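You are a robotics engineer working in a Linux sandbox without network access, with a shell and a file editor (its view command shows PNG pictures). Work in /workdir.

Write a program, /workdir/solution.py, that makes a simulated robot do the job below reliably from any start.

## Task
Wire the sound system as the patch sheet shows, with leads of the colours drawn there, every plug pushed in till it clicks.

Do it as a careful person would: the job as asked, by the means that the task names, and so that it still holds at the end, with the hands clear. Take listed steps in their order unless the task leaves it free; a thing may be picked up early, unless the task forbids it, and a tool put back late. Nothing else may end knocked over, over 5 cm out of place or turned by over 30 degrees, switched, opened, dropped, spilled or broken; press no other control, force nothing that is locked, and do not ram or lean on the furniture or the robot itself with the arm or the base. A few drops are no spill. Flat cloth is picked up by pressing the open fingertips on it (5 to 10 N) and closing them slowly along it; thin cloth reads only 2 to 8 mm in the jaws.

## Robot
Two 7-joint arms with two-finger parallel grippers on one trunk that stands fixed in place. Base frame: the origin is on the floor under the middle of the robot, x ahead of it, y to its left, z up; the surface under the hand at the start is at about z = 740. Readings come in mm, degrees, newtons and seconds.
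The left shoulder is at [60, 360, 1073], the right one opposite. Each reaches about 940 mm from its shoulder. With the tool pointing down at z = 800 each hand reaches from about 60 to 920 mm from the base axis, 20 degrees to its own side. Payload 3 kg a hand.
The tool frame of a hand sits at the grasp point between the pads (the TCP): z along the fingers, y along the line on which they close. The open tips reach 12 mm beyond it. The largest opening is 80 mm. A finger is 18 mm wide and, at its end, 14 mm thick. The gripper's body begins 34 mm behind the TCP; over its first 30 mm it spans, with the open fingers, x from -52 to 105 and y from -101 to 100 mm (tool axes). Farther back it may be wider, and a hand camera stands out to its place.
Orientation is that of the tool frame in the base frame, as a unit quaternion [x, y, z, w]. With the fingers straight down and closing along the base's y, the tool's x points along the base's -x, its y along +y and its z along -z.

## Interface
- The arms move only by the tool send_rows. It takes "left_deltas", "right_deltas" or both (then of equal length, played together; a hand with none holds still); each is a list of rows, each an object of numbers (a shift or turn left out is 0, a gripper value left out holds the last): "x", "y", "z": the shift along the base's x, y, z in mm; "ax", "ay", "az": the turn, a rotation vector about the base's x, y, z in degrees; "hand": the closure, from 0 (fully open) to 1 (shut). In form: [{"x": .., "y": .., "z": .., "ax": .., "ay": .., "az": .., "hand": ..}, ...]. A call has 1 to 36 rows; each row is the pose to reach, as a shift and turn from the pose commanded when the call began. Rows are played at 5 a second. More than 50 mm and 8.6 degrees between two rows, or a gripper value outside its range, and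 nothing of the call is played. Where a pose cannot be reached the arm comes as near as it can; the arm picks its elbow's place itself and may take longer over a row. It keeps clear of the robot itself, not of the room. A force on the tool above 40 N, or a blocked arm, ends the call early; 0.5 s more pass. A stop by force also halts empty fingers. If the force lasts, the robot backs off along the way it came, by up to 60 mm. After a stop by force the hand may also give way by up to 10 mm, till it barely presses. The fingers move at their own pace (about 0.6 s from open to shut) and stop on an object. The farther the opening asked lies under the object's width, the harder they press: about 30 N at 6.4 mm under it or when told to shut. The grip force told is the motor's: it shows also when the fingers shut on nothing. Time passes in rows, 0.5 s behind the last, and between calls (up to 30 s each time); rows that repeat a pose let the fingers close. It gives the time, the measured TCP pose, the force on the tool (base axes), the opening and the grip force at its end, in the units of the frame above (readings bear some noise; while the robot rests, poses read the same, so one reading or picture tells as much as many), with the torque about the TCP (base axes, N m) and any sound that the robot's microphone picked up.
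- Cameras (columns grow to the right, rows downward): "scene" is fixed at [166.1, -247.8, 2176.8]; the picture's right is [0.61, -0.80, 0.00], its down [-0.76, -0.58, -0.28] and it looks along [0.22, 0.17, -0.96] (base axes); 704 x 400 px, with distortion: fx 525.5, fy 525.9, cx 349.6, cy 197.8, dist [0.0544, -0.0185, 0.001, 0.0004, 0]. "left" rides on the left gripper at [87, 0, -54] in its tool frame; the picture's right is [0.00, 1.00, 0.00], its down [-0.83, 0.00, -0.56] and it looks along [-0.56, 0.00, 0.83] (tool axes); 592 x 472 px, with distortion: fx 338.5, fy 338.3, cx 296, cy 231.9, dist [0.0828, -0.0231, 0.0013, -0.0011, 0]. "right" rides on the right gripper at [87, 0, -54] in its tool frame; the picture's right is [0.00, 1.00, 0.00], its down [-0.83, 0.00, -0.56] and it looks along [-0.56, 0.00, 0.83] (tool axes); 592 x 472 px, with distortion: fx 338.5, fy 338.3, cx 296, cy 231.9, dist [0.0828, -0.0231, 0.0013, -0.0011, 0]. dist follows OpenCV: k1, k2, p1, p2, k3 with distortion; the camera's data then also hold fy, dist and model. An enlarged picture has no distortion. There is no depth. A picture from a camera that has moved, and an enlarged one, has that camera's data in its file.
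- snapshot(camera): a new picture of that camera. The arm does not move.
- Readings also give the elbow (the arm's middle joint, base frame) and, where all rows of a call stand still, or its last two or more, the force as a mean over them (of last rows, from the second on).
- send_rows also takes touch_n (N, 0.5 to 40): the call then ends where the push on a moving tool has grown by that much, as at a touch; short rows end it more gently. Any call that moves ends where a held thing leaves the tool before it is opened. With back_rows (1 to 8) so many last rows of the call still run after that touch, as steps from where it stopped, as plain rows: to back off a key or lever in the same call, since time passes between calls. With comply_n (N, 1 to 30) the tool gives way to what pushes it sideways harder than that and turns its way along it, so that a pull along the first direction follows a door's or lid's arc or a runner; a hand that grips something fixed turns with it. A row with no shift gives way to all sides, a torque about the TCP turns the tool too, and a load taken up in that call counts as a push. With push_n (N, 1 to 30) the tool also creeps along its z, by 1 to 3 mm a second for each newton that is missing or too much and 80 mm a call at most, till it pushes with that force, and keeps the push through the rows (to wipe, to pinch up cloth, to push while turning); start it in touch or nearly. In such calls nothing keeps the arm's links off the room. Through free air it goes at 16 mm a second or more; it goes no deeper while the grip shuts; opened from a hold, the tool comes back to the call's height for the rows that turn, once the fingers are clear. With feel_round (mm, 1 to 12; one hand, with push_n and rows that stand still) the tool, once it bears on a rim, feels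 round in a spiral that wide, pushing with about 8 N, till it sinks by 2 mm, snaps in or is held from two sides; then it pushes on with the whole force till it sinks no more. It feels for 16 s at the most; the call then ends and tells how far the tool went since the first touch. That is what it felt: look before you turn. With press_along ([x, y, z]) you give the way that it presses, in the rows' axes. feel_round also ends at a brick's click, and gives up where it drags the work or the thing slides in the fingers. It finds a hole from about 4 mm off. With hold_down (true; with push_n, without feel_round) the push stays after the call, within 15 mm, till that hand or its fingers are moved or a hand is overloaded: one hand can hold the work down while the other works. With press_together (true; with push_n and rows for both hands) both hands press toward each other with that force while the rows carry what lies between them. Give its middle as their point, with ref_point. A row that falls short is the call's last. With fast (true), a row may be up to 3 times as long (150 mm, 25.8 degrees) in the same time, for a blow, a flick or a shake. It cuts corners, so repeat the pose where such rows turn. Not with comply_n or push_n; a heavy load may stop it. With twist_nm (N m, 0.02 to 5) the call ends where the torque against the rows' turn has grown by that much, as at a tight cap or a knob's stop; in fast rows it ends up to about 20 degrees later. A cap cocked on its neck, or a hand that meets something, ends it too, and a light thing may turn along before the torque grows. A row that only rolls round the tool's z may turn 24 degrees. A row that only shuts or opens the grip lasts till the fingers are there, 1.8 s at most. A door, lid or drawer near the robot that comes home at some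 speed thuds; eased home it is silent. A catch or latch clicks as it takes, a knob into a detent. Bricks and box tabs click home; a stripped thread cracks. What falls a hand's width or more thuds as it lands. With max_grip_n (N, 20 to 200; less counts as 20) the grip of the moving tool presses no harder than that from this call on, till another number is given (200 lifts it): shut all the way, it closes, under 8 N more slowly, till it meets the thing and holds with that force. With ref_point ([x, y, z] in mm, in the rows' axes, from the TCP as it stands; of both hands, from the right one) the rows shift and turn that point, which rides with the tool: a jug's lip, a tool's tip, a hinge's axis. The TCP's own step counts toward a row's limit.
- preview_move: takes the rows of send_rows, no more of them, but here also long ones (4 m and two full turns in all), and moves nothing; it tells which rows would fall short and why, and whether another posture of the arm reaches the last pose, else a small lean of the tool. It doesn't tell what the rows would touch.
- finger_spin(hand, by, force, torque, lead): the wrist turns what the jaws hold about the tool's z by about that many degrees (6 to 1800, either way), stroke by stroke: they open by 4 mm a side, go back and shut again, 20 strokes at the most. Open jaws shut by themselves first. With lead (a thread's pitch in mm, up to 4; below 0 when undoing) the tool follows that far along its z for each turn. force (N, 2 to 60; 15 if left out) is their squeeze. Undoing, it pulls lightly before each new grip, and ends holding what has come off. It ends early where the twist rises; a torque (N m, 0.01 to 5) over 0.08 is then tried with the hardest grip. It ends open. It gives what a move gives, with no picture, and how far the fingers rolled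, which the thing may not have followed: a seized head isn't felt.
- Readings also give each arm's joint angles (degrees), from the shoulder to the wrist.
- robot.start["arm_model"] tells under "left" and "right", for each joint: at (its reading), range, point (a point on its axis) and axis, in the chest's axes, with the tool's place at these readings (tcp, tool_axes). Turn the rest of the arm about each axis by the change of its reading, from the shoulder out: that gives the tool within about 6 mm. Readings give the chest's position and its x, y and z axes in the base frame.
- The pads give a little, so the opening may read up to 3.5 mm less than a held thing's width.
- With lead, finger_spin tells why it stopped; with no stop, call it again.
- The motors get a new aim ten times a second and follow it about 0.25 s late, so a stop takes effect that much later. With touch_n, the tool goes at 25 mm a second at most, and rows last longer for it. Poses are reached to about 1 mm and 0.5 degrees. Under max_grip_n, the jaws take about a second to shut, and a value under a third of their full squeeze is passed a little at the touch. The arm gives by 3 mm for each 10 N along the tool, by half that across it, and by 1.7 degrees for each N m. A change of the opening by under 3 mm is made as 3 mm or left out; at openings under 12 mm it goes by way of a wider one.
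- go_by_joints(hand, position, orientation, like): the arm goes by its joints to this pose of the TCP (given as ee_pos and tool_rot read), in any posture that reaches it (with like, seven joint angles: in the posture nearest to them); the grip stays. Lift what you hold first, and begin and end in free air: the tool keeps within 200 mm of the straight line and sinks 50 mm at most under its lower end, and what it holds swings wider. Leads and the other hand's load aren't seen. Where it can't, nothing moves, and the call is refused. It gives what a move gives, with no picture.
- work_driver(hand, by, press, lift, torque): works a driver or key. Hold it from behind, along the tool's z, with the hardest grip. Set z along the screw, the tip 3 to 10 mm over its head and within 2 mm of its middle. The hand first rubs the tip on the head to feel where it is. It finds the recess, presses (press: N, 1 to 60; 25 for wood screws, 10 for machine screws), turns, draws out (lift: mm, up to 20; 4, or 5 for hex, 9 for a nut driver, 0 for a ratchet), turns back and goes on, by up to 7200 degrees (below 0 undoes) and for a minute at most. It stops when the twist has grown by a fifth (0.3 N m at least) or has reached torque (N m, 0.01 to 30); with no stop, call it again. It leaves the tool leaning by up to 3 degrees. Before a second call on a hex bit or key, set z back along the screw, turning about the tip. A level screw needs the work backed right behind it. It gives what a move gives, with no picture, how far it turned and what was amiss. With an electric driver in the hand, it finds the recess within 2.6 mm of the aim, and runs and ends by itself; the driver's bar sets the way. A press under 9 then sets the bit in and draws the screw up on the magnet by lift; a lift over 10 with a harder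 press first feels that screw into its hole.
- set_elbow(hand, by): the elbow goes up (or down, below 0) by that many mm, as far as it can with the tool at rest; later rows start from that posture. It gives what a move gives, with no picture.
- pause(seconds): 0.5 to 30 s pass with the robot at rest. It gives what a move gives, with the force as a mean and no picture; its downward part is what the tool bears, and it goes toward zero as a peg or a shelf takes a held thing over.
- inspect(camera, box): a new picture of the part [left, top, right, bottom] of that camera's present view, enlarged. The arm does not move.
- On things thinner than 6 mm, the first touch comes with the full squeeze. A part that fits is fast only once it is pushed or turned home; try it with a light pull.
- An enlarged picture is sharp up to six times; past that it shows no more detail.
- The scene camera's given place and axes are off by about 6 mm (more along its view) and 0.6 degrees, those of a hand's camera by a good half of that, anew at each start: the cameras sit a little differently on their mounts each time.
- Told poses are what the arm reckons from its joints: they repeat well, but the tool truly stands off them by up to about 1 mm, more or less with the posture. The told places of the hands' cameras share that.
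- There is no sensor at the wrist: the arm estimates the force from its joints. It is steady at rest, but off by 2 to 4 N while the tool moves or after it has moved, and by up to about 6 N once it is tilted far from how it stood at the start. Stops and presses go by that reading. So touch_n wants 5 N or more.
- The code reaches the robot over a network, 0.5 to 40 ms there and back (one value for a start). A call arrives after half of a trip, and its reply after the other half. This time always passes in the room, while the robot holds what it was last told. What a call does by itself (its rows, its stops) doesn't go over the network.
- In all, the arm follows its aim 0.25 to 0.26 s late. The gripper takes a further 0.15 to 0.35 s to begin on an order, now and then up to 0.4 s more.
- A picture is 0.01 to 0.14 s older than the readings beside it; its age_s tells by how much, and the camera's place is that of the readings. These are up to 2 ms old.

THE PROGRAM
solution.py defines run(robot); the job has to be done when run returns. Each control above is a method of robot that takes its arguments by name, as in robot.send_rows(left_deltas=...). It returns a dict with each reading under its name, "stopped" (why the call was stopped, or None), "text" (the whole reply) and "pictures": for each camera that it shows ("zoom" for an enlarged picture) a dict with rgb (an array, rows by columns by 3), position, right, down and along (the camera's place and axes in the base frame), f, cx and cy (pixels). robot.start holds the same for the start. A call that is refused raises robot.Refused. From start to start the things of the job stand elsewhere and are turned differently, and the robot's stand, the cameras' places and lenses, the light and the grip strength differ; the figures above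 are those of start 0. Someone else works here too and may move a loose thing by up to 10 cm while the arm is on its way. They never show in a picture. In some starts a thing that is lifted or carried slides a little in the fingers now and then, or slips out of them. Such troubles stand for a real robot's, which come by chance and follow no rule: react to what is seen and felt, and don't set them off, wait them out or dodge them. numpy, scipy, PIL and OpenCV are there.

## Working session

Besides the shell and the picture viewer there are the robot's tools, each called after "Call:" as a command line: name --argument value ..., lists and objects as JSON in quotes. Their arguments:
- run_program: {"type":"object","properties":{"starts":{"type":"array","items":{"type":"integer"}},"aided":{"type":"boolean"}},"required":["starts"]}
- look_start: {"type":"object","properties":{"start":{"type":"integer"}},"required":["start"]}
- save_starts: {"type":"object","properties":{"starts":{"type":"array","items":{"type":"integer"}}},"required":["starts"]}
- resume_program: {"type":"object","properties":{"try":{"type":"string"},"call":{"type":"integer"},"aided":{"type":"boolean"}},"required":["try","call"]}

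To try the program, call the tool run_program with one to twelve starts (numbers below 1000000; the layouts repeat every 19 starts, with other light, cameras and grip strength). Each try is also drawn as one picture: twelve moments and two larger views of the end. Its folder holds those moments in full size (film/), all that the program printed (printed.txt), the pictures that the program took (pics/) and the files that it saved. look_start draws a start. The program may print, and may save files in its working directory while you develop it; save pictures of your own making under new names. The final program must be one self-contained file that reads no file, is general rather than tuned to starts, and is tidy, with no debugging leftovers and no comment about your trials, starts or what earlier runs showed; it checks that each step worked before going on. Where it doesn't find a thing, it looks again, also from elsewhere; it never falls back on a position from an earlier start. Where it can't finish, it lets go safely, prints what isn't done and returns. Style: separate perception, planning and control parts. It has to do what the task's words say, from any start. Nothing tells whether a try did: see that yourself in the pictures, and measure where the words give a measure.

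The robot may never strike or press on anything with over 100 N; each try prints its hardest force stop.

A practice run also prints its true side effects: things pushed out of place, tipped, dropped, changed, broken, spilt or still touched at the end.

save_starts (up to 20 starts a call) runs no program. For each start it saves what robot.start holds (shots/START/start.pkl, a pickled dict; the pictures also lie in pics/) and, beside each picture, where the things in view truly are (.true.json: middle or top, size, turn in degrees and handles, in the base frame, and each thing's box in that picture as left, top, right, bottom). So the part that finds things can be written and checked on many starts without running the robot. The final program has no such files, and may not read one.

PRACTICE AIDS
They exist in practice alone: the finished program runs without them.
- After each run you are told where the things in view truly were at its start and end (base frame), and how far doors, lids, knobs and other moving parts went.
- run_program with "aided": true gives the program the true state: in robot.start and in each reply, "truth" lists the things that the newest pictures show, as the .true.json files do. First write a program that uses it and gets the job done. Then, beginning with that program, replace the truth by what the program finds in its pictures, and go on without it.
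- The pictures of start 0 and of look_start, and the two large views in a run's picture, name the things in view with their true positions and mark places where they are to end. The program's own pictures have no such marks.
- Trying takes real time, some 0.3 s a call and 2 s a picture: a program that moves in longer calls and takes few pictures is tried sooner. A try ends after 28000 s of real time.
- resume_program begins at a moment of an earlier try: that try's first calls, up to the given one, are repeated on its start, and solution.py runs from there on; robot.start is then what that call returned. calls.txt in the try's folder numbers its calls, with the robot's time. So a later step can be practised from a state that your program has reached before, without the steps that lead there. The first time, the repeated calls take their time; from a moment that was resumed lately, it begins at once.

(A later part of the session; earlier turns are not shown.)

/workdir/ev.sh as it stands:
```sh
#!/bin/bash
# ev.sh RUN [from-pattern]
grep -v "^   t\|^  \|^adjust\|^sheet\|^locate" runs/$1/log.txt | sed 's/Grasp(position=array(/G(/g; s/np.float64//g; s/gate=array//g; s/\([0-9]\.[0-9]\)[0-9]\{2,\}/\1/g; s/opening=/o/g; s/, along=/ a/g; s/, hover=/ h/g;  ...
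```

```bash
cd /workdir && cat src/d_leads.py
```

```text
# ----------------------------------------------------------------------------------------------
# Perception: plugs and cords on the table
# ----------------------------------------------------------------------------------------------

@dataclass(eq=False)
class Plug:
    position: np.ndarray      # the barrel's middle
    yaw: float                # toward the tip
    colour: int
    score: float = 1.0

    def point(self, along, across=0.0):
        along, across = np.asarray(along, float)[..., None], np.asarray(across, float)[..., None]
        return self.position + along * heading(self.yaw) + across * heading(self.yaw + 90)

    def overlaps(self, other):
        """Whether the two would have their barrels or their boots in one place."""
        return any(np.linalg.norm(self.point(along)[:2] - other.point(along)[:2]) < gap for along, gap in ((0, 14), (-20, 7)))


def seated_plug(box, index, colour):
    return Plug(box.socket(index) - SHOULDER_AT * heading(box.yaw), box.yaw, colour)


@dataclass(eq=False)
class TableMap:
    """What lies on the table, as layers that run from 0 to 1. Rows run along x, columns along y."""
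    corner: np.ndarray
    step: float
    tints: list               # a layer for each colour of lead
    dark: np.ndarray          # the plugs' black boots
    metal: np.ndarray         # their pins
    seen: np.ndarray
    view: View = None

    BARREL = grid(np.linspace(-13, 13, 9), np.linspace(-6, 6, 5))
    AROUND = np.r_[grid(np.linspace(-12, 12, 5), [-10.5, 10.5]), grid([-18.5, 18.5], [-7, -5, 5, 7])]
    COLLAR = grid([17.5, 21, 25, 29], [-2, 0, 2])
    PIN = grid(np.linspace(26, 46, 6), [-1.5, 0, 1.5])
    BOOT = grid([-18, -20, -22], [-1, 0, 1])
    CORD = grid([-28, -31, -34], [0])

    def __post_init__(self):
        self.coloured = np.max(self.tints, 0)

    def cells(self, points):
        return (np.asarray(points)[..., :2] - self.corner[:2]) / self.step

    def points(self, mask):
        return self.corner[:2] + self.step * np.argwhere(mask)

    def read(self, layer, points):
        cells = self.cells(points)
        return sample(layer, cells[..., 0], cells[..., 1])

    def as_seen(self, plug):
        """Where a raised plug shows in the map."""
        return Plug(self.view.at_height(plug.position, self.corner[2]), plug.yaw, plug.colour)

    def lifted(self, layer, height):
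        """A layer as it would lie if all that it shows were at this height over the table."""
        camera = self.view.position
        scale = (camera[2] - self.corner[2]) / (camera[2] - TABLE_Z - height)
        row, column = self.cells(camera) * (1 - scale)
        return cv2.warpAffine(layer, np.array([[scale, 0, column], [0, scale, row]]), layer.shape[::-1],
                              flags=cv2.INTER_LINEAR | cv2.WARP_INVERSE_MAP)

    def outline(self, balls):
        """The cells that these balls (x, y, z, radius) cover."""
        cover = np.zeros(self.seen.shape, np.uint8)
        for cell, radius in zip(self.cells(self.view.at_height(balls[:, :3], self.corner[2])), balls[:, 3]):
            cv2.circle(cover, (round(4 * cell[1]), round(4 * cell[0])), round(4 * radius / self.step), 1, -1, shift=2)
        return cover

    def widths(self, colour, cord):
        """How wide that colour shows across each point of a cord in space."""
        path = self.view.at_height(cord, self.corner[2])[:, :2]
        return self.read(self.tints[colour], beside(path, np.arange(-10.0, 10.1))).sum(1)

    def plug_scores(self, colour, poses):
        """How much a plug of this colour shows at each pose (x, y, yaw); 1.8 at the most."""
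        cos, sin = (f(np.radians(poses[:, 2:])) for f in (np.cos, np.sin))

        def mean(layer, spots):
            points = np.stack([poses[:, :1] + cos * spots[:, 0] - sin * spots[:, 1],
                               poses[:, 1:2] + sin * spots[:, 0] + cos * spots[:, 1]], -1)
            return self.read(layer, points).mean(1)

        own = self.tints[colour]
        barrel = 0.4 * mean(own, self.BARREL) + 0.6 * np.minimum(mean(self.coloured, self.BARREL),
                                                                 2 * mean(own, self.BARREL))
        return (barrel ** 2 - 0.4 * mean(own, self.AROUND) - 0.3 * mean(own, self.COLLAR) + 0.4 * mean(self.metal, self.PIN)
                + 0.25 * mean(self.dark, self.BOOT) - 0.1 * mean(own, self.BOOT) + 0.15 * mean(self.coloured, self.CORD))

    def find_plugs(self, colour):
        """The plugs of a colour that show in the map, the clearest first."""
        thick = cv2.GaussianBlur(self.tints[colour], (0, 0), 4.5 / self.step)
        seeds = self.points((thick > 0.55) & (thick == ndimage.maximum_filter(thick, int(9 / self.step))))
        coarse = np.array([(along * np.cos(np.radians(yaw)), along * np.sin(np.radians(yaw)), yaw)
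                           for yaw in range(0, 360, 8) for along in range(-12, 13, 2)])
        moves = np.array(list(itertools.product((0, -1, 1, -2, 2), repeat=3)))
        found = []
        for seed in seeds:
            poses = coarse + np.r_[seed, 0]
            for size in ([1.5, 1.5, 4], [0.7, 0.7, 2], [0.3, 0.3, 0.8], [0, 0, 0]):
                scores = self.plug_scores(colour, poses)
                pose = poses[np.argmax(scores)]
                poses = pose + moves * size
            found.append(Plug(np.r_[pose[:2], self.corner[2]], float(wrap(pose[2])), colour, float(scores.max())))
        plugs = []
        for plug in sorted(found, key=lambda plug: -plug.score):
            if plug.score > 1.1 and not any(plug.overlaps(other) for other in plugs):
                plugs.append(plug)
        return plugs

    def follow_cord(self, plug, others, length=520.0):
        """Follows a plug's cord, which is stiff, through its crossings.

        Gives for each of the other plugs that it may lead to a list of (cost, path), and the best open path.
        """
        stride, turns = 4.0, np.radians(np.arange(-20.0, 20.1, 2.5))
        own = cv2.GaussianBlur(self.tints[plug.colour], (0, 0), 1.2 / self.step)
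        ridge = np.minimum(own / 0.8, 1.0)
        hidden = np.maximum(self.coloured - self.tints[plug.colour], ~self.seen).astype(np.float32)
        price = (3.0 * (1 - ridge) ** 2 * (1 - 0.85 * cv2.dilate(hidden, np.ones((5, 5))))).astype(np.float32)
        angle = np.radians(plug.yaw + 180 + np.array([-8.0, 0.0, 8.0]).repeat(3))
        place = plug.point(np.full(9, BOOT_END_AT), np.tile([-1.5, 0, 1.5], 3))[:, :2]
        cost, bend = np.zeros(9), np.zeros(9)
        places, parents, arrivals = [place], [], {other: [] for other in others}

        def path_to(level, index):
            path = []
            for k in range(level, -1, -1):
                path.append(places[k][index])
                index = parents[k - 1][index] if k else 0
            return np.array(path[::-1])

        open_end = 3, 0
        for level in range(1, int(length / stride)):
            parent = np.repeat(np.arange(len(cost)), len(turns))
            turn = np.tile(turns, len(cost))
            angle = angle[parent] + turn
            step = stride * np.c_[np.cos(angle), np.sin(angle)]
            place = place[parent] + step
            met = self.read(price, np.stack([place, place - step / 2], 1)).mean(1)
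            cost = cost[parent] + met + 6.0 * turn ** 2 + 10.0 * (turn - bend[parent]) ** 2
            bend = 0.6 * bend[parent] + 0.4 * turn
            order = np.argsort(cost)
            order = order[cost[order] < cost[order[0]] + 14]
            keys = np.round(np.c_[place[order] / 1.5, angle[order] / 0.07]).astype(np.int64) @ [1 << 40, 1 << 20, 1]
            keep = order[np.sort(np.unique(keys, return_index=True)[1])[:900]]
            place, angle, cost, bend = place[keep], angle[keep], cost[keep], bend[keep]
            places.append(place)
            parents.append(parent[keep])
            if self.read(ridge, place[:1])[0] > 0.5 and cost[0] < 6 + 0.3 * level and level * stride < CORD_LENGTH + 50:
                open_end = level, 0
            for other in others:
                miss = np.linalg.norm(place - other.point(BOOT_END_AT - 2)[:2], axis=1)
                skew = np.abs(wrap(np.degrees(angle) - other.yaw))
                total = np.where((miss < 5) & (skew < 35), cost + (miss / 4) ** 2 + (skew / 20) ** 2, np.inf)
                if np.isfinite(total.min()):
                    arrivals[other].append((float(total.min()), path_to(level, int(np.argmin(total)))))
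        return arrivals, path_to(*open_end)


def map_table(view, hues, units, middle, size, step):
    """A picture laid flat on the level plane through middle and split into layers; these units are left out."""
    corner = middle - np.r_[size, 0.0] / 2
    shape = tuple(int(length / step) for length in size)
    image, seen = view.flatten(corner, [step, 0, 0], [0, step, 0], shape)
    cover = np.zeros(shape, np.uint8)
    for box in units:
        half = box.half_width() + 3
        corners = [box.front().point(left, before, up)
                   for left in (-half, half) for before in (1.0, -400.0) for up in (0.0, UNIT_HEIGHT)]
        cells = (view.at_height(corners, corner[2]) - corner)[:, 1::-1] / step
        cv2.fillConvexPoly(cover, cv2.convexHull(cells.astype(np.int32)), 1)
    seen &= cover == 0
    hue, saturation, value = hsv(cv2.GaussianBlur(balanced(image, seen), (0, 0), 0.7 / step))
    tints = []
    for tint in hues:
        near = np.clip((32 - np.abs(wrap(hue - tint))) / 12, 0, 1) * np.clip((value - 0.12) / 0.1, 0, 1) * seen
        full = max(np.percentile(np.r_[saturation[(near > 0.9) & (saturation > 0.3)], 0.5], 70), 0.45)
        tints.append((near * np.clip((saturation / full - 0.4) / 0.35, 0, 1)).astype(np.float32))
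    plain = ((1 - np.max(tints, 0)) * seen).astype(np.float32)
    around = cv2.morphologyEx(value, cv2.MORPH_CLOSE, cv2.getStructuringElement(cv2.MORPH_ELLIPSE, (int(13 / step),) * 2))
    darker = (1 - value / (around + 1e-3)) * (around > 0.4)
    dark, metal = (np.clip((darker - least) / span, 0, 1) * plain for least, span in ((0.3, 0.25), (0.04, 0.16)))
    table = TableMap(corner, step, tints, dark, metal, seen, view)
    table.image = balanced(image, seen)  #D
    return table


def standing_out(view, hues, box, index, colour):
    """How far the plug in a socket stands out from home, seen from above. None if no plug shows there."""
    home = seated_plug(box, index, colour)
    table = map_table(view, hues, [], home.point(-40), (150, 150), 0.5)
    shifts = grid(np.arange(-8.0, 26.1, 0.5), np.arange(-4.0, 4.1))
    scores = table.plug_scores(colour, np.c_[home.point(*(shifts * [-1, 1]).T)[:, :2], np.full(len(shifts), box.yaw)])
    print('   seat', index, shifts[np.argmax(scores)], scores.max().round(2))  #D
    return float(np.median(shifts[scores > scores.max() - 0.01, 0])) if scores.max() > 0.7 else None


def cheapest_way(costs):
    """The index of the cheapest smooth way through a stack of layers of costs, one cell in each."""
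    steps = grid(np.arange(-1, 2), np.arange(-2, 3))
    tolls, totals = 0.08 * (steps ** 2).sum(1), [costs[0]]
    for layer in costs[1:]:
        padded = np.pad(totals[-1], 2, constant_values=np.inf)
        totals.append(layer + np.min([np.roll(padded, step, (0, 1)) + toll for step, toll in zip(steps, tolls)], 0)[2:-2, 2:-2])
    cells = [np.array(np.unravel_index(np.argmin(totals[-1]), totals[-1].shape))]
    for total in totals[-2::-1]:
        near = np.clip(cells[-1] + steps, 0, np.array(total.shape) - 1)
        cells.append(near[np.argmin(total[tuple(near.T)] + tolls)])
    return np.arange(len(costs)), *np.array(cells[::-1]).T


class Relief:
    """Maps of one part of the table from three sides, joined to tell how high things are."""
    HEIGHTS = np.arange(-10.0, 59.0, 2.0)

    def __init__(self, tables):
        self.tables = tables
        self.bare = [np.clip(table.seen - table.coloured - table.dark, 0, 1) for table in tables]

    def _most(self, layers, height):
        """What at least two of the maps show at one place of this height."""
        a, b, c = (table.lifted(layer, height) for table, layer in zip(self.tables, layers))
        return np.maximum(np.minimum(a, b), np.minimum(np.maximum(a, b), c))

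    def _filled(self, layers, height):
        """The same, where the third doesn't see the bare table either."""
        bare = np.max([table.lifted(layer, height) for table, layer in zip(self.tables, self.bare)], 0)
        return np.minimum(self._most(layers, height), 1 - bare)

    def lying(self):
        """The map of what lies on the table itself."""
        tints = [np.max([self._filled(layers, height) for height in (0.0, 2.5, 5.0, 7.5)], 0)
                 for layers in zip(*(table.tints for table in self.tables))]
        dark, metal, seen = (self._most(layers, BARREL_RADIUS) for layers in zip(
            *((table.dark, table.metal, table.seen.astype(np.float32)) for table in self.tables)))
        return TableMap(self.tables[0].corner, self.tables[0].step, tints, dark, metal, seen > 0.5)

    def course(self, lead):
        """The lead's cord in space, as (x, y, height over the table) every 4 mm, and where it shows alone."""
        colour = lead.plugs[0].colour
        flat = np.insert(beside(resampled(lead.path, 4.0), np.arange(-4.0, 4.1)), 2, TABLE_Z + LYING_HEIGHT, axis=2)
        points = np.stack([lead.view.at_height(flat, TABLE_Z + height) for height in np.arange(2.0, 75.0, 1.5)], 2)
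        misfit = 0.003 * (points[..., 2] - TABLE_Z)
        for table in self.tables:
            own = table.tints[colour]
            price = 1 - cv2.GaussianBlur(own + 0.5 * (table.coloured - own) + 0.5 * ~table.seen, (0, 0), 1.5 / table.step)
            misfit += table.read(price.astype(np.float32), table.view.at_height(points, table.corner[2]))
        cord = ndimage.uniform_filter1d(points[cheapest_way(misfit)], 3, axis=0, mode="nearest")
        widths = np.sort([table.widths(colour, cord) for table in self.tables], 0)
        return cord - TABLE_Z * UP, (widths[1] > 3.0) & (widths[2] < 6.8)

    def others(self, plug, cord):
        """The cords and barrels but for this plug and its cord, as (x, y, height over the table)."""
        balls = [np.insert(resampled(cord, 2.0) + TABLE_Z * UP, 3, CORD_RADIUS + 3.0, axis=1)]
        barrel = plug.point(*grid(np.arange(-14.0, 14.1, 2.0), [-5.0, 0.0, 5.0]).T)[:, :2]
        balls += [np.c_[barrel, np.tile([TABLE_Z + height, 5.0], (len(barrel), 1))] for height in (3.0, 8.0, 13.0)]
        filled = False
        for colour, layers in enumerate(zip(*(table.tints for table in self.tables))):
            if colour == plug.colour:
                layers = [layer * (1 - table.outline(np.concatenate(balls))) for table, layer in zip(self.tables, layers)]
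            filled = filled | np.stack([self._filled(layers, height) > 0.5 for height in self.HEIGHTS], -1)
        edges = np.diff(filled.astype(np.int8), prepend=0, append=0)
        bottom, top = np.argwhere(edges > 0), np.argwhere(edges < 0)
        heights = (self.HEIGHTS[bottom[:, 2]] + self.HEIGHTS[top[:, 2] - 1]) / 2
        points = np.c_[self.tables[0].corner[:2] + self.tables[0].step * bottom[:, :2], heights]
        return points[(heights > -4) & (heights < SOCKET_HEIGHT + 6)]


@dataclass(eq=False)
class Lead:
    """Two plugs and the cord from the first to the second, as they show in the map of a view."""
    plugs: tuple
    path: np.ndarray
    cost: float
    view: View

    def reversed(self):
        return Lead(self.plugs[::-1], self.path[::-1], self.cost, self.view)


def trace_leads(table, anchors, loose):
    """The likeliest cord between every two of the plugs, and from each of them to a plug that doesn't show."""
    leads, ends = {}, anchors + loose
    for end in ends:
        arrivals, path = table.follow_cord(end, [other for other in ends if other is not end])
        yaw = yaw_of(path[-1] - path[-3])
        unseen = Plug(np.r_[path[-1], end.position[2]] - BOOT_END_AT * heading(yaw), yaw, end.colour, 0.0)
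        leads[frozenset([end])] = Lead((end, unseen), path, 25.0, table.view)
        for other, routes in arrivals.items():
            stretch, spread = (1.02, 22.0) if end in anchors or other in anchors else (1.0, 10.0)
            for cost, path in routes:
                cost += 4.0 * np.log1p(((path_length(path) - stretch * CORD_LENGTH) / spread) ** 2)
                key = frozenset((end, other))
                if key not in leads or cost < leads[key].cost:
                    leads[key] = Lead((end, other), path, cost, table.view)
    for first, second in itertools.combinations(ends, 2):
        key = frozenset((first, second))
        if key not in leads or leads[key].cost > 30.0:
            parts = leads[frozenset([first])].path, leads[frozenset([second])].path[::-1]
            leads[key] = Lead((first, second), np.concatenate(parts), 30.0, table.view)
    return leads


def pairings(ends, leads, count):
    """Every way to make count leads of the plugs; a plug may be left over as a false one."""
    if count == 0:
        yield []
    elif ends:
        yield from pairings(ends[1:], leads, count)
        for other in ends:
            for rest in pairings([end for end in ends[1:] if end is not other], leads, count - 1):
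                yield [leads[frozenset((ends[0], other))]] + rest


def sort_out(table, anchors, loose, count, before):
    """Which plugs belong together. anchors are seated ends, before the plugs of the last look.

    Gives how certain the answer is, and the leads.
    """
    def price(leads):
        plugs = [plug for lead in leads for plug in lead.plugs]
        total = sum(lead.cost + 12.0 * max(1.4 - plug.score, 0) * (plug in loose) for lead in leads for plug in lead.plugs) / 2
        untouched = [plug for lead in leads if anchors and not set(anchors) & set(lead.plugs) for plug in lead.plugs]
        return (total + 20.0 * sum(plug.score - 1.1 for plug in loose if plug not in plugs)
                + sum(min([np.linalg.norm(plug.position - old.position) / 20 for old in before] + [1.5]) for plug in untouched))

    options = [leads for leads in pairings(anchors + loose, trace_leads(table, anchors, loose), count)
               if sum(bool(set(anchors) & set(lead.plugs)) for lead in leads) == len(anchors)]
    options.sort(key=price)
    if not options:
        return -np.inf, []
    margin = min([price(other) - price(options[0]) for other in options[1:2]] + [20.0])
    return margin - 30.0 * sum(plug.score == 0 for lead in options[0] for plug in lead.plugs), options[0]
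```

```bash
cd /workdir && cat src/b_row.py src/c_sheet.py
```

```text
# ----------------------------------------------------------------------------------------------
# Perception: the units and their sockets
# ----------------------------------------------------------------------------------------------

def find_row(views):
    """The row of units, from the blue one as seen from above and before it."""
    corner, step, shape = np.array([420.0, -500.0, TABLE_Z]), 2.0, (300, 550)
    foot = []
    for view in views:
        image, seen = view.flatten(corner, [step, 0, 0], [0, step, 0], shape)
        image = balanced(image, seen & (np.arange(shape[0]) < 110)[:, None])
        blue = ndimage.binary_opening(blue_mask(image) & seen, np.ones((3, 3)))
        pale = image.min(-1) > 0.35
        for column in range(shape[1]):
            rows = np.flatnonzero(blue[:, column])
            if len(rows) > 12 and rows[0] > 14 and pale[rows[0] - 14:rows[0] - 6, column].mean() > 0.7:
                foot.append(corner[:2] + step * np.array([rows[0], column]))
    if len(foot) < 60:
        return None
    foot = np.array(foot)
    best_score, edge = 0.0, None
    for yaw in np.arange(-25.0, 25.1, 0.5):
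        depth = foot @ heading(yaw)[:2]
        for level in np.unique(np.round(depth / 2)) * 2:
            score = np.maximum(0, 1 - ((depth - level) / 5) ** 2)
            if score.sum() > best_score:
                best_score, edge = score.sum(), foot[score > 0]
    yaw = -np.degrees(np.arctan(np.polyfit(edge[:, 1], edge[:, 0], 1)[0]))
    row = Row(np.r_[edge.mean(0), TABLE_Z], yaw)
    low, high = np.percentile(row.left(edge), [1, 99])
    return Row(row.point((low + high) / 2), yaw) if 200 < high - low < 400 else None


def ring_response(image, step, blur=0.45):
    """How much each cell of a flattened front looks like the middle of a socket, from -1 to 1."""
    half = int(8.4 / step)
    radius = step * np.hypot(*np.mgrid[-half - 6:half + 7, -half - 6:half + 7])
    pattern = np.select([radius < 3.7, radius < 4.4, radius < 7.35, radius < 8.6], [0.15, 0.8, 0.0, 1.0], 0.5)
    pattern = cv2.GaussianBlur(pattern.astype(np.float32), (0, 0), blur / step)[6:-6, 6:-6]
    weight = (radius[6:-6, 6:-6] < 8.3).astype(np.float32)
    weight /= weight.sum()
    pattern = pattern - (pattern * weight).sum()
    grey = image.astype(np.float32).mean(-1)
    grey -= grey.mean()
    spread = cv2.filter2D(grey * grey, -1, weight) - cv2.filter2D(grey, -1, weight) ** 2
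    return cv2.filter2D(grey, -1, pattern * weight) / np.sqrt((spread + 6.0) * (pattern ** 2 * weight).sum())


def centre_ring(view, guess, yaw, reach=2.5):
    """The pixel of the socket's middle near the guess, and how well it matches."""
    step = 0.2
    half = int((reach + 9) / step)
    down, across = -step * UP, -step * heading(yaw + 90)
    image, _ = view.flatten(guess - half * (down + across), down, across, (2 * half + 1,) * 2)
    inner = int(reach / step)
    response = ring_response(image, step)[half - inner:half + inner + 1, half - inner:half + inner + 1]
    row, column = np.unravel_index(np.argmax(response[1:-1, 1:-1]), (2 * inner - 1,) * 2)
    patch = response[row:row + 3, column:column + 3]
    fine = [np.clip((a - c) / min(2 * (a - 2 * b + c), -1e-6), -1, 1) for a, b, c in (patch[:, 1], patch[1])]
    place = guess + (row + 1 - inner + fine[0]) * down + (column + 1 - inner + fine[1]) * across
    return view.project(place), float(patch[1, 1])


def find_rings(view, row, socket_z, depths=range(-20, 61, 10)):
    """The sockets in a picture, each as (pixel, place); depths are tried before the row."""
    step, found = 0.5, []
    middle = row.left(view.position)
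    for depth in depths:
        corner = row.point(middle + 400, depth, socket_z - TABLE_Z + 18)
        down, across = -step * UP, -step * heading(row.yaw + 90)
        image, seen = view.flatten(corner, down, across, (73, 1600))
        response = ring_response(image, step) * ndimage.minimum_filter(seen, 35, mode="constant")
        for r, c in np.argwhere((response > 0.5) & (response == ndimage.maximum_filter(response, 15))):
            found.append((response[r, c], view.at_height(corner + r * down + c * across, socket_z)))
    rings, tried = [], []
    for _, place in sorted(found, key=lambda item: -item[0]):
        pixel = view.project(place)
        if all(np.linalg.norm(pixel - other) > 6 for other in tried):
            tried.append(pixel)
            pixel, match = centre_ring(view, place, row.yaw)
            if match > 0.68:
                rings.append((pixel, view.on_plane([pixel], socket_z * UP, UP)[0]))
    return rings


def group_sockets(places, row, counts):
    """Sorts sightings into units with these numbers of sockets. Gives each its (unit, socket), or None."""
    left, before = row.left(places), row.before(places)
    order, clusters = np.argsort(-left), []
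    for k in order:
        home = [c for c in clusters if abs(left[c].mean() - left[k]) < 16 and abs(before[c].mean() - before[k]) < 24]
        if home:
            home[0].append(k)
        else:
            clusters.append([k])
    middles = np.array([[left[c].mean(), before[c].mean()] for c in clusters])
    chains = []
    for k in sorted(range(len(clusters)), key=lambda k: -middles[k, 0]):
        home = [c for c in chains if np.all(np.abs(middles[c[-1]] - middles[k] - [SOCKET_PITCH, 0]) < [10, 22])]
        if home:
            home[0].append(k)
        else:
            chains.append([k])
    chains = sorted(chains, key=lambda chain: -sum(len(clusters[k]) for k in chain))[:len(counts)]
    chains.sort(key=lambda chain: -middles[chain[0], 0])
    if [len(chain) for chain in chains] != list(counts):
        return None
    return {k: (u, s) for u, chain in enumerate(chains) for s, c in enumerate(chain) for k in clusters[c]}


def adjust(sightings, counts, row):
    """Fits the units' places and both cameras' mounts to the sightings (hand, view, pixel, place, label)."""
    def unpack(values):
        mounts = dict(zip(HANDS, values[:12].reshape(2, 6)))
        return mounts, [Unit(np.r_[pose[:2], TABLE_Z + SOCKET_HEIGHT], pose[2], count, values[12])
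                        for pose, count in zip(values[13:].reshape(-1, 3), counts)]

    def misfit(values):
        mounts, units = unpack(values)
        parts = [values[:12] / np.tile([3, 3, 3, 0.3, 0.3, 0.3], 2)]
        for view, (hand, pixels, labels) in by_view.items():
            view.set_mount(mounts[hand])
            parts.append((view.project([units[u].socket(s) for u, s in labels]) - pixels).ravel() / 0.6)
        return np.concatenate(parts)

    by_view = {}
    for hand, view, pixel, _, label in sightings:
        entry = by_view.setdefault(view, (hand, [], []))
        entry[1].append(pixel)
        entry[2].append(label)
    first = [np.r_[np.mean([place[:2] + (s - (count - 1) / 2) * SOCKET_PITCH * heading(row.yaw + 90)[:2]
                            for *_, place, (owner, s) in sightings if owner == u], 0), row.yaw]
             for u, count in enumerate(counts)]
    start = np.r_[np.zeros(12), SOCKET_PITCH, np.ravel(first)]
    fit = optimize.least_squares(misfit, start, loss="soft_l1")
    return (*unpack(fit.x), float(np.median(np.abs(fit.fun[12:]))))


def refit_unit(box, places, free):
    """The unit moved onto the sockets seen at these places, and which of its free sockets they are."""
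    places = np.reshape(places, (-1, 3))
    best = 0.0, box, {}
    for place, index, turn in itertools.product(places, free, np.arange(-24.0, 24.1, 1.5)):
        moved = Unit(box.middle, box.yaw + turn, box.count, box.pitch)
        moved.middle = box.middle + place - moved.socket(index)
        gaps = np.linalg.norm(places[:, None] - [moved.socket(k) for k in free], axis=2)
        matches = {k: places[np.argmin(gaps[:, n])] for n, k in enumerate(free) if gaps[:, n].min() < 2.5}
        shift = np.linalg.norm(moved.middle - box.middle)
        score = len(matches) - min(shift / 30, 0.7) - shift / 1000 - abs(turn) / 200
        if score > best[0] and shift < (115 if len(matches) == len(free) > 1 else 25):
            best = score, moved, matches
    _, moved, matches = best
    if len(matches) > 1:
        order = sorted(matches)
        lever = (order[-1] - order[0]) * box.pitch
        seen_yaw = yaw_of(matches[order[0]] - matches[order[-1]]) - 90
        if abs(seen_yaw - box.yaw) > np.degrees(0.6 / lever):
            moved.yaw = seen_yaw
    if matches:
        moved.middle = moved.middle + np.mean([place - moved.socket(k) for k, place in matches.items()], 0)
    return moved, set(matches)


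# ----------------------------------------------------------------------------------------------
# Perception: the patch sheet
# ----------------------------------------------------------------------------------------------

@dataclass
class Link:
    """One line of the sheet: its colour (an index into the hues) and its sockets as (unit, socket)."""
    colour: int
    ends: tuple


@dataclass
class Sheet:
    counts: list
    hues: list
    links: list


def upright_sheet(view):
    """The picture turned upright and balanced on the paper, and the box of the blue block drawn on it."""
    rgb = view.rgb[::-1, ::-1]
    image = balanced(rgb, rgb.max(-1) - rgb.min(-1) < 0.35 * rgb.max(-1))
    labels, _ = ndimage.label(ndimage.binary_opening(blue_mask(image), np.ones((2, 2))))
    best = None
    for rows, columns in ndimage.find_objects(labels):
        height, width = rows.stop - rows.start, columns.stop - columns.start
        below = image[rows.stop + 3:rows.stop + height, columns].min(-1)
        above = image[max(rows.start - 5, 0):max(rows.start - 2, 0), columns].min(-1)
        on_paper = below.size and above.size and np.median(below) > 0.55 and np.median(above) > 0.55
        if on_paper and width > 50 and 1.4 < width / height < 3.5 and (best is None or width > best[2]):
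            best = columns.start, rows.start, width, height
    return image, best


def sheet_box(view):
    """The part of a picture that holds the sheet's diagram, or None."""
    _, block = upright_sheet(view)
    if block is None:
        return None
    left, top, width, height = block
    rows, columns = view.rgb.shape[:2]
    box = (columns - left - 2.5 * width, rows - top - 3.4 * height,
           columns - left + 0.85 * width, rows - top + 0.5 * height)
    return [int(v) for v in np.clip(box, 0, [columns, rows] * 2)]


def sheet_symbols(image, block):
    """The sockets drawn in the blocks, as (column, row) from left to right: dark dots in light rings."""
    _, top, width, height = block
    grey = cv2.GaussianBlur(image.mean(-1), (0, 0), width / 400)
    rows, columns = np.mgrid[top + 0.6 * height:top + 1.05 * height:0.5, 0:grey.shape[1]:0.5]
    best = np.full(rows.shape, -1.0)
    for radius in width * np.array([0.034, 0.037, 0.040]):
        steps = []
        for angle in np.radians(np.arange(-30, 211, 30)):
            ring, dot = (sample(grey, rows - r * np.sin(angle), columns + r * np.cos(angle))
                         for r in (radius, 0.62 * radius))
            steps.append((ring - dot) / (ring + 0.25))
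        best = np.maximum(best, np.sort(steps, 0)[:3].mean(0))
    peaks = (best > 0.12) & (best == ndimage.maximum_filter(best, int(width * 0.2)))
    found = np.c_[columns[peaks], rows[peaks]]
    lines = [np.polyfit(*found[list(pair)].T, 1) for pair in itertools.combinations(range(len(found)), 2)
             if np.ptp(found[list(pair), 0]) > width]
    on_line = [np.abs(np.polyval(line, found[:, 0]) - found[:, 1]) < 0.02 * width for line in lines]
    found = found[max(on_line, key=np.sum)] if lines else found[:0]
    return found[np.argsort(found[:, 0])]


def line_bottom(mask, column, row, width):
    """Follows a drawn line downward, across the lines that cross it, to where it runs level."""
    last, reach = row, int(np.ceil(0.03 * width))
    while row < min(last + 0.06 * width, mask.shape[0] - 1):
        row += 1
        middle = int(round(column))
        near = np.flatnonzero(mask[row, max(middle - reach, 0):middle + reach + 1]) + max(middle - reach, 0)
        if np.any(np.abs(near - column) < 0.6 * reach):
            last = row
            if len(near) < 1.2 * reach:
                column += np.clip(near.mean() - column, -0.4, 0.4)
    return np.array([column, last])


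def read_sheet(view):
    """The units' numbers of sockets and the coloured lines between them, or None if they don't add up."""
    image, block = upright_sheet(view)
    symbols = sheet_symbols(image, block) if block else []
    if len(symbols) < 4:
        return None
    width, height = block[2:]
    gaps = np.diff(symbols[:, 0])
    owners = np.r_[0, np.cumsum(gaps > 1.3 * np.median(gaps))]
    slope = np.polyfit(*symbols.T, 1)[0]
    hue, saturation, value = hsv(cv2.GaussianBlur(image, (0, 0), 0.7))
    inked = (saturation > 0.35) & (value > 0.25)
    hues, masks, ends = [], [], []
    for k, (column, row) in enumerate(symbols):
        below = np.s_[int(row + 0.27 * height):int(row + 0.4 * height), int(column) - 2:int(column) + 4]
        if inked[below].mean() < 0.25:
            continue
        tint = float(np.median(hue[below][inked[below]]))
        if all(abs(wrap(tint - other)) > 20 for other in hues):
            hues.append(tint)
            masks.append(inked & (np.abs(wrap(hue - tint)) < 20))
        colour = int(np.argmin(np.abs(wrap(tint - np.array(hues)))))
        bottom = line_bottom(masks[colour], column, int(row + 0.27 * height), width)
        label = int(owners[k]), int(k - np.argmax(owners == owners[k]))
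        ends.append((colour, bottom[1] - slope * bottom[0], bottom, label))
    ends.sort(key=lambda end: end[:2])
    links = []
    for first, second in zip(ends[::2], ends[1::2]):
        between = np.linspace(first[2], second[2], 30)[5:-5].astype(int)
        drawn = np.mean([masks[first[0]][r - int(0.05 * width):r + int(0.03 * width), c].any() for c, r in between])
        if first[0] != second[0] or abs(first[1] - second[1]) > 0.15 * height or drawn < 0.6:
            return None
        links.append(Link(first[0], tuple(sorted((first[3], second[3])))))
    return Sheet(np.bincount(owners).tolist(), hues, links) if links and len(ends) % 2 == 0 else None
```

```bash
cd /workdir && ls runs | tail -15 && ./ev.sh 012_start11 200 | grep -v "^CLOSE" | cut -c1-200
```

```text
011_start3
011_start4
011_start6
012_start10
012_start11
012_start12
012_start13
012_start14
012_start15
012_start16
012_start17
012_start4
012_start7
012_start8
012_start9
SCAN 1 0 [] [(579, 340, -37, 1.74), (571, 180, 5, 1.72), (568, 247, 2, 1.71), (618, 396, -38, 1.68)] -> [([0, 3], 2.9, 416), ([2, 1], 2.9, 420)] 20.0
STEP 0 (0, 2) left [568. 247. 746.] 2 0.21 stuck 0
GRASP 0 True [0.7 0.4 0. ] 1 1.76 0 G([566.38, 247.71, 754.5 ] y3.1 t12, o28 a-2 h0.0, ([0., 0., 0.]))
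HELD 3 [-3.6 -0.1  0.3] {'size': [16.0, 16.0, 74.0], 'yaw': -90.0, 'tilt': 90, 'foot_top_z': [778.0, 794.0]}
PUSH (0, 2) True True [ 4.  -1.5  0.8] [ 0.   -0.75  0.4 ]
SCAN 4 0 [(0, 2)] [(692, 253, 0, 1.0), (602, 156, -25, 1.74), (618, 395, -37, 1.71), (580, 340, -36, 1.71)] -> [([1, 0], 3.8, 436), ([2, 3], 3.1, 416)] 20.0
STEP 0 (1, 1) left [602. 156. 746.] -25 0.3 stuck 0
GRASP 0 True [0.1 0.9 0. ] -1 1.7 0 G([599.87, 157.45, 754.5 ] y-26.0 t12, o28 a-2 h0.0, ([0., 0., 0.]))
HELD 6 [-2.  -0.2  0. ] {'size': [16.0, 16.0, 74.0], 'yaw': -90.0, 'tilt': 90, 'foot_top_z': [777.0, 795.0]}
PUSH (1, 1) True True [ 2.3 -0.   0. ] [ 0.   -0.76  0.4 ]
SCAN 7 0 [] [(579, 341, -35, 1.71), (619, 395, -37, 1.7)] -> [([1, 0], 2.8, 416)] 20.0
STEP 0 (1, 0) left [579. 341. 746.] -35 0.45 stuck 0
GRASP 0 True [ 1.1 -1.1  0. ] -1 1.7 0 G([578.35, 340.85, 754.5 ] y-36.0 t12, o28 a-2 h0.0, ([0., 0., 0.]))
HELD 9 [-1.6 -0.   0.1] {'size': [16.0, 16.0, 74.0], 'yaw': -90.0, 'tilt': 90, 'foot_top_z': [778.0, 794.0]}
PUSH (1, 0) True True [ 1.7 -0.5  0.1] [ 0.   -0.99  0.45]
UNWIND left [39.1, 4.0, -32.5, 111.9, 4.9, 89.6, 4.9] [8.2, 3.5, -0.8, 111.8, 3.2, 89.6, 6.5] 132.8 [0.4 0.  0.4]
SCAN 10 0 [(1, 0)] [(693, 168, 0, 1.0), (628, 388, 37, 1.75)] -> [([1, 0], 3.5, 440)] 20.0
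STEP 0 (0, 1) left [628. 388. 746.] 37 0.13 stuck 0
GRASP 0 True [-0.9 -0.5  0. ] 1 1.71 -7 G([620.73, 382.67, 754.5 ] y31.0 t12, o28 a-8 h0.0, ([0., 0., 0.]))
HELD 12 [-1.3 -0.1  0.1] {'size': [16.0, 16.0, 74.0], 'yaw': -92.0, 'tilt': 90, 'foot_top_z': [777.0, 796.0]}
PUSH (0, 1) True True [2.2 0.  0.6] [ 0.   -0.95  0.77]
SCAN 13 1 [] [(605, -20, 15, 1.77), (622, -86, 16, 1.76), (606, 46, -14, 1.74), (622, 112, -17, 1.47)] -> [([0, 1], 2.8, 420), ([2, 3], 2.9, 420)] 20.0
STEP 1 (2, 0) right [622. -86. 746.] 16 0.34 stuck 0
GRASP 0 True [ 0.  -0.7  0. ] -1 1.77 0 G([620.4 , -87.59, 754.5 ] y14.8 t12, o28 a-2 h0.0, ([0., 0., 0.]))
HELD 15 [-2.3  0.5  0.1] {'size': [16.0, 16.0, 74.0], 'yaw': -90.0, 'tilt': 90, 'foot_top_z': [778.0, 795.0]}
PUSH (2, 0) True True [ 2.7 -0.   0.4] [0.  0.  0.2]
SCAN 16 1 [(2, 0)] [(693, -136, 0, 1.0), (622, 112, -14, 1.75), (605, 46, -14, 1.72), (609, -16, 23, 1.68)] -> [([0, 3], 2.8, 432), ([1, 2], 2.7, 420)] 20.0
STEP 1 (1, 2) left [609. -16. 746.] 23 0.45 stuck 0
GRASP 0 True [0.8 0.8 0. ] 0 1.77 0 G([608.37, -16.12, 754.5 ] y23.1 t12, o28 a-2 h0.0, ([0., 0., 0.]))
HELD 18 [-3.2 -0.   0.6] {'size': [16.0, 16.0, 74.0], 'yaw': -90.0, 'tilt': 90, 'foot_top_z': [776.0, 795.0]}
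PUSH (1, 2) True True [ 2.5 -0.3 -0.2] [ 0.   -1.09  0.69]
SCAN 19 1 [] [(622, 112, -14, 1.79), (606, 46, -13, 1.72)] -> [([0, 1], 2.6, 420)] 20.0
STEP 1 (2, 1) right [606.  46. 746.] -13 0.58 stuck 0
GRASP 0 True [-0.2 -0.7  0. ] 0 1.72 0 G([603.55,  45.5 , 754.5 ] y-13.2 t12, o28 a-2 h0.0, ([0., 0., 0.]))
HELD 21 [-2.2  0.5  0.1] {'size': [16.0, 16.0, 74.0], 'yaw': -90.0, 'tilt': 90, 'foot_top_z': [778.0, 795.0]}
PUSH (2, 1) True True [ 2.3 -0.6  0.3] [-0.   -0.31  0.35]
SCAN 22 1 [(2, 1)] [(693, -183, 0, 1.0), (632, 109, 42, 1.47)] -> [([1, 0], 2.1, 424)] 20.0
STEP 1 (1, 3) left [632. 109. 746.] 42 0.46 stuck 0
GRASP inf True [-0.5 -0.8  0. ] 1 1.73 None None
FETCH None
SCAN 24 1 [(2, 1)] [(693, -183, 0, 1.0), (632, 110, 43, 1.37)] -> [([1, 0], 3.0, 424)] 20.0
STEP 1 (1, 3) left [632. 110. 746.] 43 0.46 stuck 1
GRASP inf True [-0.8 -1.8  0. ] 0 1.74 None None
FETCH None
SEATS {(1, 2): -1.5, (2, 0): -0.25, (2, 1): -0.5}
SCAN 28 1 [(2, 1)] [(693, -183, 0, 1.0), (631, 109, 42, 1.53)] -> [([1, 0], 2.1, 424)] 20.0
STEP 1 (1, 3) left [631. 109. 746.] 42 0.46 stuck 2
GRASP inf True [-0.5 -1.2  0. ] 1 1.75 None None
FETCH None
SCAN 30 1 [(2, 1)] [(693, -183, 0, 1.0), (632, 110, 42, 1.42)] -> [([0, 1], 3.1, 428)] 20.0
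STEP 1 (1, 3) left [632. 110. 746.] 42 0.46 stuck 3
GRASP inf True [-0.6 -1.8  0. ] 1 1.75 None None
FETCH None
SCAN 32 1 [(2, 1)] [(693, -183, 0, 1.0), (632, 110, 44, 1.42)] -> [([0, 1], 3.2, 424)] 20.0
STEP 1 (1, 3) left [632. 110. 746.] 44 0.46 stuck 4
GRASP inf True [-0.9 -1.2  0. ] -1 1.64 None None
FETCH None
SEATS {(1, 2): -1.75, (2, 0): 0.0, (2, 1): 0.0}
SCAN 36 1 [(2, 1)] [(693, -183, 0, 1.0), (632, 109, 42, 1.49)] -> [([1, 0], 2.4, 424)] 20.0
STEP 1 (1, 3) left [632. 109. 746.] 42 0.46 stuck 5
GRASP inf True [-0.9 -0.8  0. ] 0 1.76 None None
FETCH None
RESEAT (2, 1) -0.5 True False [ 0.5 -0.9  0.2]
UNWIND left [-28.5, 21.2, 60.2, 101.4, -5.0, 89.3, 34.5] [18.4, 11.8, 6.4, 101.3, 8.8, 89.8, 23.0] 415.8 [-0.3 -0.1 -0.2]
SCAN 38 1 [] [(602, -191, -45, 1.58), (655, 119, 36, 1.4)] -> [([0, 1], 3.5, 424)] 20.0
STEP 1 (1, 3) left [655. 119. 746.] 36 0.46 stuck 0
GRASP inf True [-0.2  0.3  0. ] 4 1.36 None None
FETCH (G([499.09,  41.15, 753.6 ] y17.2 t4.0, o14.0 a-173.0 h(11.1), ([-1.78,  5.73,  0.  ])), 'to', array([379., 101., 757.]), 'lift', 10, 'cost', 56)
SCAN 40 1 [] [(551, -96, -39, 1.63), (503, 142, 22, 1.52)] -> [([0, 1], 2.7, 416)] 20.0
STEP 1 (1, 3) left [503. 142. 746.] 22 0.46 stuck 1
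GRASP 73 True [ 1. -0.  0.] 3 1.62 14 G([496.5 , 138.47, 754.5 ] y38.8 t12, o28 a-8 h18.0, ([ -8.34, -37.5 ,  -0.  ]))
FETCH (G([466.65, 124.59, 756.  ] y25.2 t4.0, o14.0 a-37.0 h0.0, ([0., 0., 0.])), 'to', array([467.,  65., 757.]), 'lift', 12, 'cost', 21)
SEATS {(1, 2): -1.5, (2, 0): -1.0}
SCAN 44 1 [] [(540, 104, 15, 1.76), (552, -96, -40, 1.61)] -> [([0, 1], 3.0, 420)] 20.0
STEP 1 (1, 3) left [540. 104. 746.] 15 0.46 stuck 2
GRASP 0 True [1.5 0.2 0. ] 0 1.73 0 G([540.06, 103.19, 754.5 ] y15.1 t12, o28 a-2 h0.0, ([0., 0., 0.]))
HELD 46 [-3.3 -0.2  0. ] {'size': [16.0, 16.0, 74.0], 'yaw': -90.0, 'tilt': 90, 'foot_top_z': [779.0, 795.0]}
PUSH (1, 3) True True [ 3.6 -0.6 -0.1] [ 0.   -1.4   0.64]
SCAN 47 1 [(1, 3)] [(693, 49, 0, 1.0), (550, -98, -39, 1.64)] -> [([1, 0], 3.0, 432)] 20.0
STEP 1 (2, 1) right [550. -98. 746.] -39 0.73 stuck 0
GRASP 84 True [-0.1  0.7  0. ] -1 1.59 0 G([544.08, -92.45, 754.5 ] y-40.0 t12, o28 a-8 h18.0, ([ -3.12, -13.05,   0.  ]))
FETCH (G([469.57,   5.19, 753.6 ] y-36.0 t4.0, o22.0 a-133.0 h0.0, ([0., 0., 0.])), 'to', array([ 410., -115.,  757.]), 'lift', 50, 'cost', 48)
SCAN 49 1 [(1, 3)] [(693, 52, 0, 1.0), (523, -140, -53, 1.8)] -> [([1, 0], 2.7, 432)] 20.0
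STEP 1 (2, 1) right [ 523. -140.  746.] -53 0.82 stuck 1
GRASP 0 True [-0.4  0.8  0. ] 0 1.72 0 G([ 521.21, -137.81,  754.5 ] y-52.8 t12, o28 a-2 h0.0, ([0., 0., 0.]))
HELD 51 [0.  0.4 0.5] {'size': [16.0, 16.0, 74.0], 'yaw': -89.0, 'tilt': 88, 'foot_top_z': [775.0, 798.0]}
PUSH (2, 1) True True [-0.2 -0.5 -0.2] [-0.   -0.59  0.27]
SCAN 52 2 [] [(596, -377, 22, 1.7), (534, -224, 37, 1.7), (576, -277, 38, 1.7), (618, -442, 22, 1.68)] -> [([0, 3], 2.6, 416), ([1, 2], 2.8, 416)] 20.0
STEP 2 (3, 1) right [ 576. -277.  746.] 38 0.19 stuck 0
GRASP 0 True [0.7 0.4 0. ] -1 1.71 0 G([ 574.79, -277.86,  754.5 ] y37.1 t12, o28 a-2 h0.0, ([0., 0., 0.]))
HELD 54 [-1.5 -0.1  0.4] {'size': [16.0, 16.0, 74.0], 'yaw': -89.0, 'tilt': 90, 'foot_top_z': [778.0, 794.0]}
PUSH (3, 1) True True [ 1.5 -0.2  0.2] [ 0.   -0.68  0.39]
SCAN 55 2 [(3, 1)] [(691, -348, 1, 1.0), (540, -215, 50, 1.76), (618, -441, 20, 1.67), (596, -376, 18, 1.64)] -> [([1, 0], 2.9, 432), ([2, 3], 2.7, 420)] 20.0
STEP 2 (1, 4) right [ 540. -215.  746.] 50 0.55 stuck 0
GRASP 0 True [-0.4 -1.1  0. ] 0 1.74 0 G([ 537.94, -217.56,  754.5 ] y50.0 t12, o28 a-2 h0.0, ([0., 0., 0.]))
HELD 57 [-1.   0.7  0.8] {'size': [16.0, 16.0, 74.0], 'yaw': -89.0, 'tilt': 90, 'foot_top_z': [777.0, 796.0]}
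PUSH (1, 4) True True [ 1.  -0.2  0. ] [ 0.   -0.8   0.39]
SCAN 58 2 [] [(618, -442, 20, 1.66), (597, -377, 19, 1.6)] -> [([1, 0], 2.9, 420)] 20.0
STEP 2 (1, 5) right [ 597. -377.  746.] 19 0.45 stuck 0
GRASP 0 True [0.8 0.6 0. ] 0 1.68 0 G([ 595.54, -377.16,  754.5 ] y18.8 t12, o28 a-2 h0.0, ([0., 0., 0.]))
HELD 60 [34.4 46.   0.1] {'size': [16.0, 16.0, 74.0], 'yaw': -90.0, 'tilt': 90, 'foot_top_z': [777.0, 796.0]}
PUSH (1, 5) True True [ 2.9 -0.1  0.5] [ 0.   -0.83  0.65]
SCAN 61 2 [(1, 5)] [(694, -25, 0, 1.0), (573, -290, -57, 1.73)] -> [([1, 0], 3.4, 440)] 20.0
STEP 2 (3, 2) right [ 573. -290.  746.] -57 0.71 stuck 0
GRASP 0 True [0.2 0.5 0. ] -1 1.71 0 G([ 572.47, -288.24,  754.5 ] y-58.0 t12, o28 a-2 h18.0, ([-10.18,  -6.36,   0.  ]))
HELD 63 [33.6 45.2  0.2] {'size': [16.0, 16.0, 74.0], 'yaw': -90.0, 'tilt': 90, 'foot_top_z': [778.0, 795.0]}
PUSH (3, 2) True True [ 0.5  0.1 -0.7] [ 0.   -0.8   0.27]
SEATS {(0, 2): -2.5, (0, 1): -1.5, (1, 1): -2.0, (1, 0): -1.75, (1, 2): -1.75, (1, 3): -1.75, (1, 4): -1.5, (1, 5): -1.5, (2, 0): -0.5, (2, 1): -0.5, (3, 1): -1.25, (3, 2): -0.75}
All leads are wired.
SUMMARY {'STEP': 22, 'SCAN': 22, 'FETCH': 9, 'MISSED': 0, 'PUSH': 13, 'snap': 13, 'RESEAT': 1} real 1579
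```

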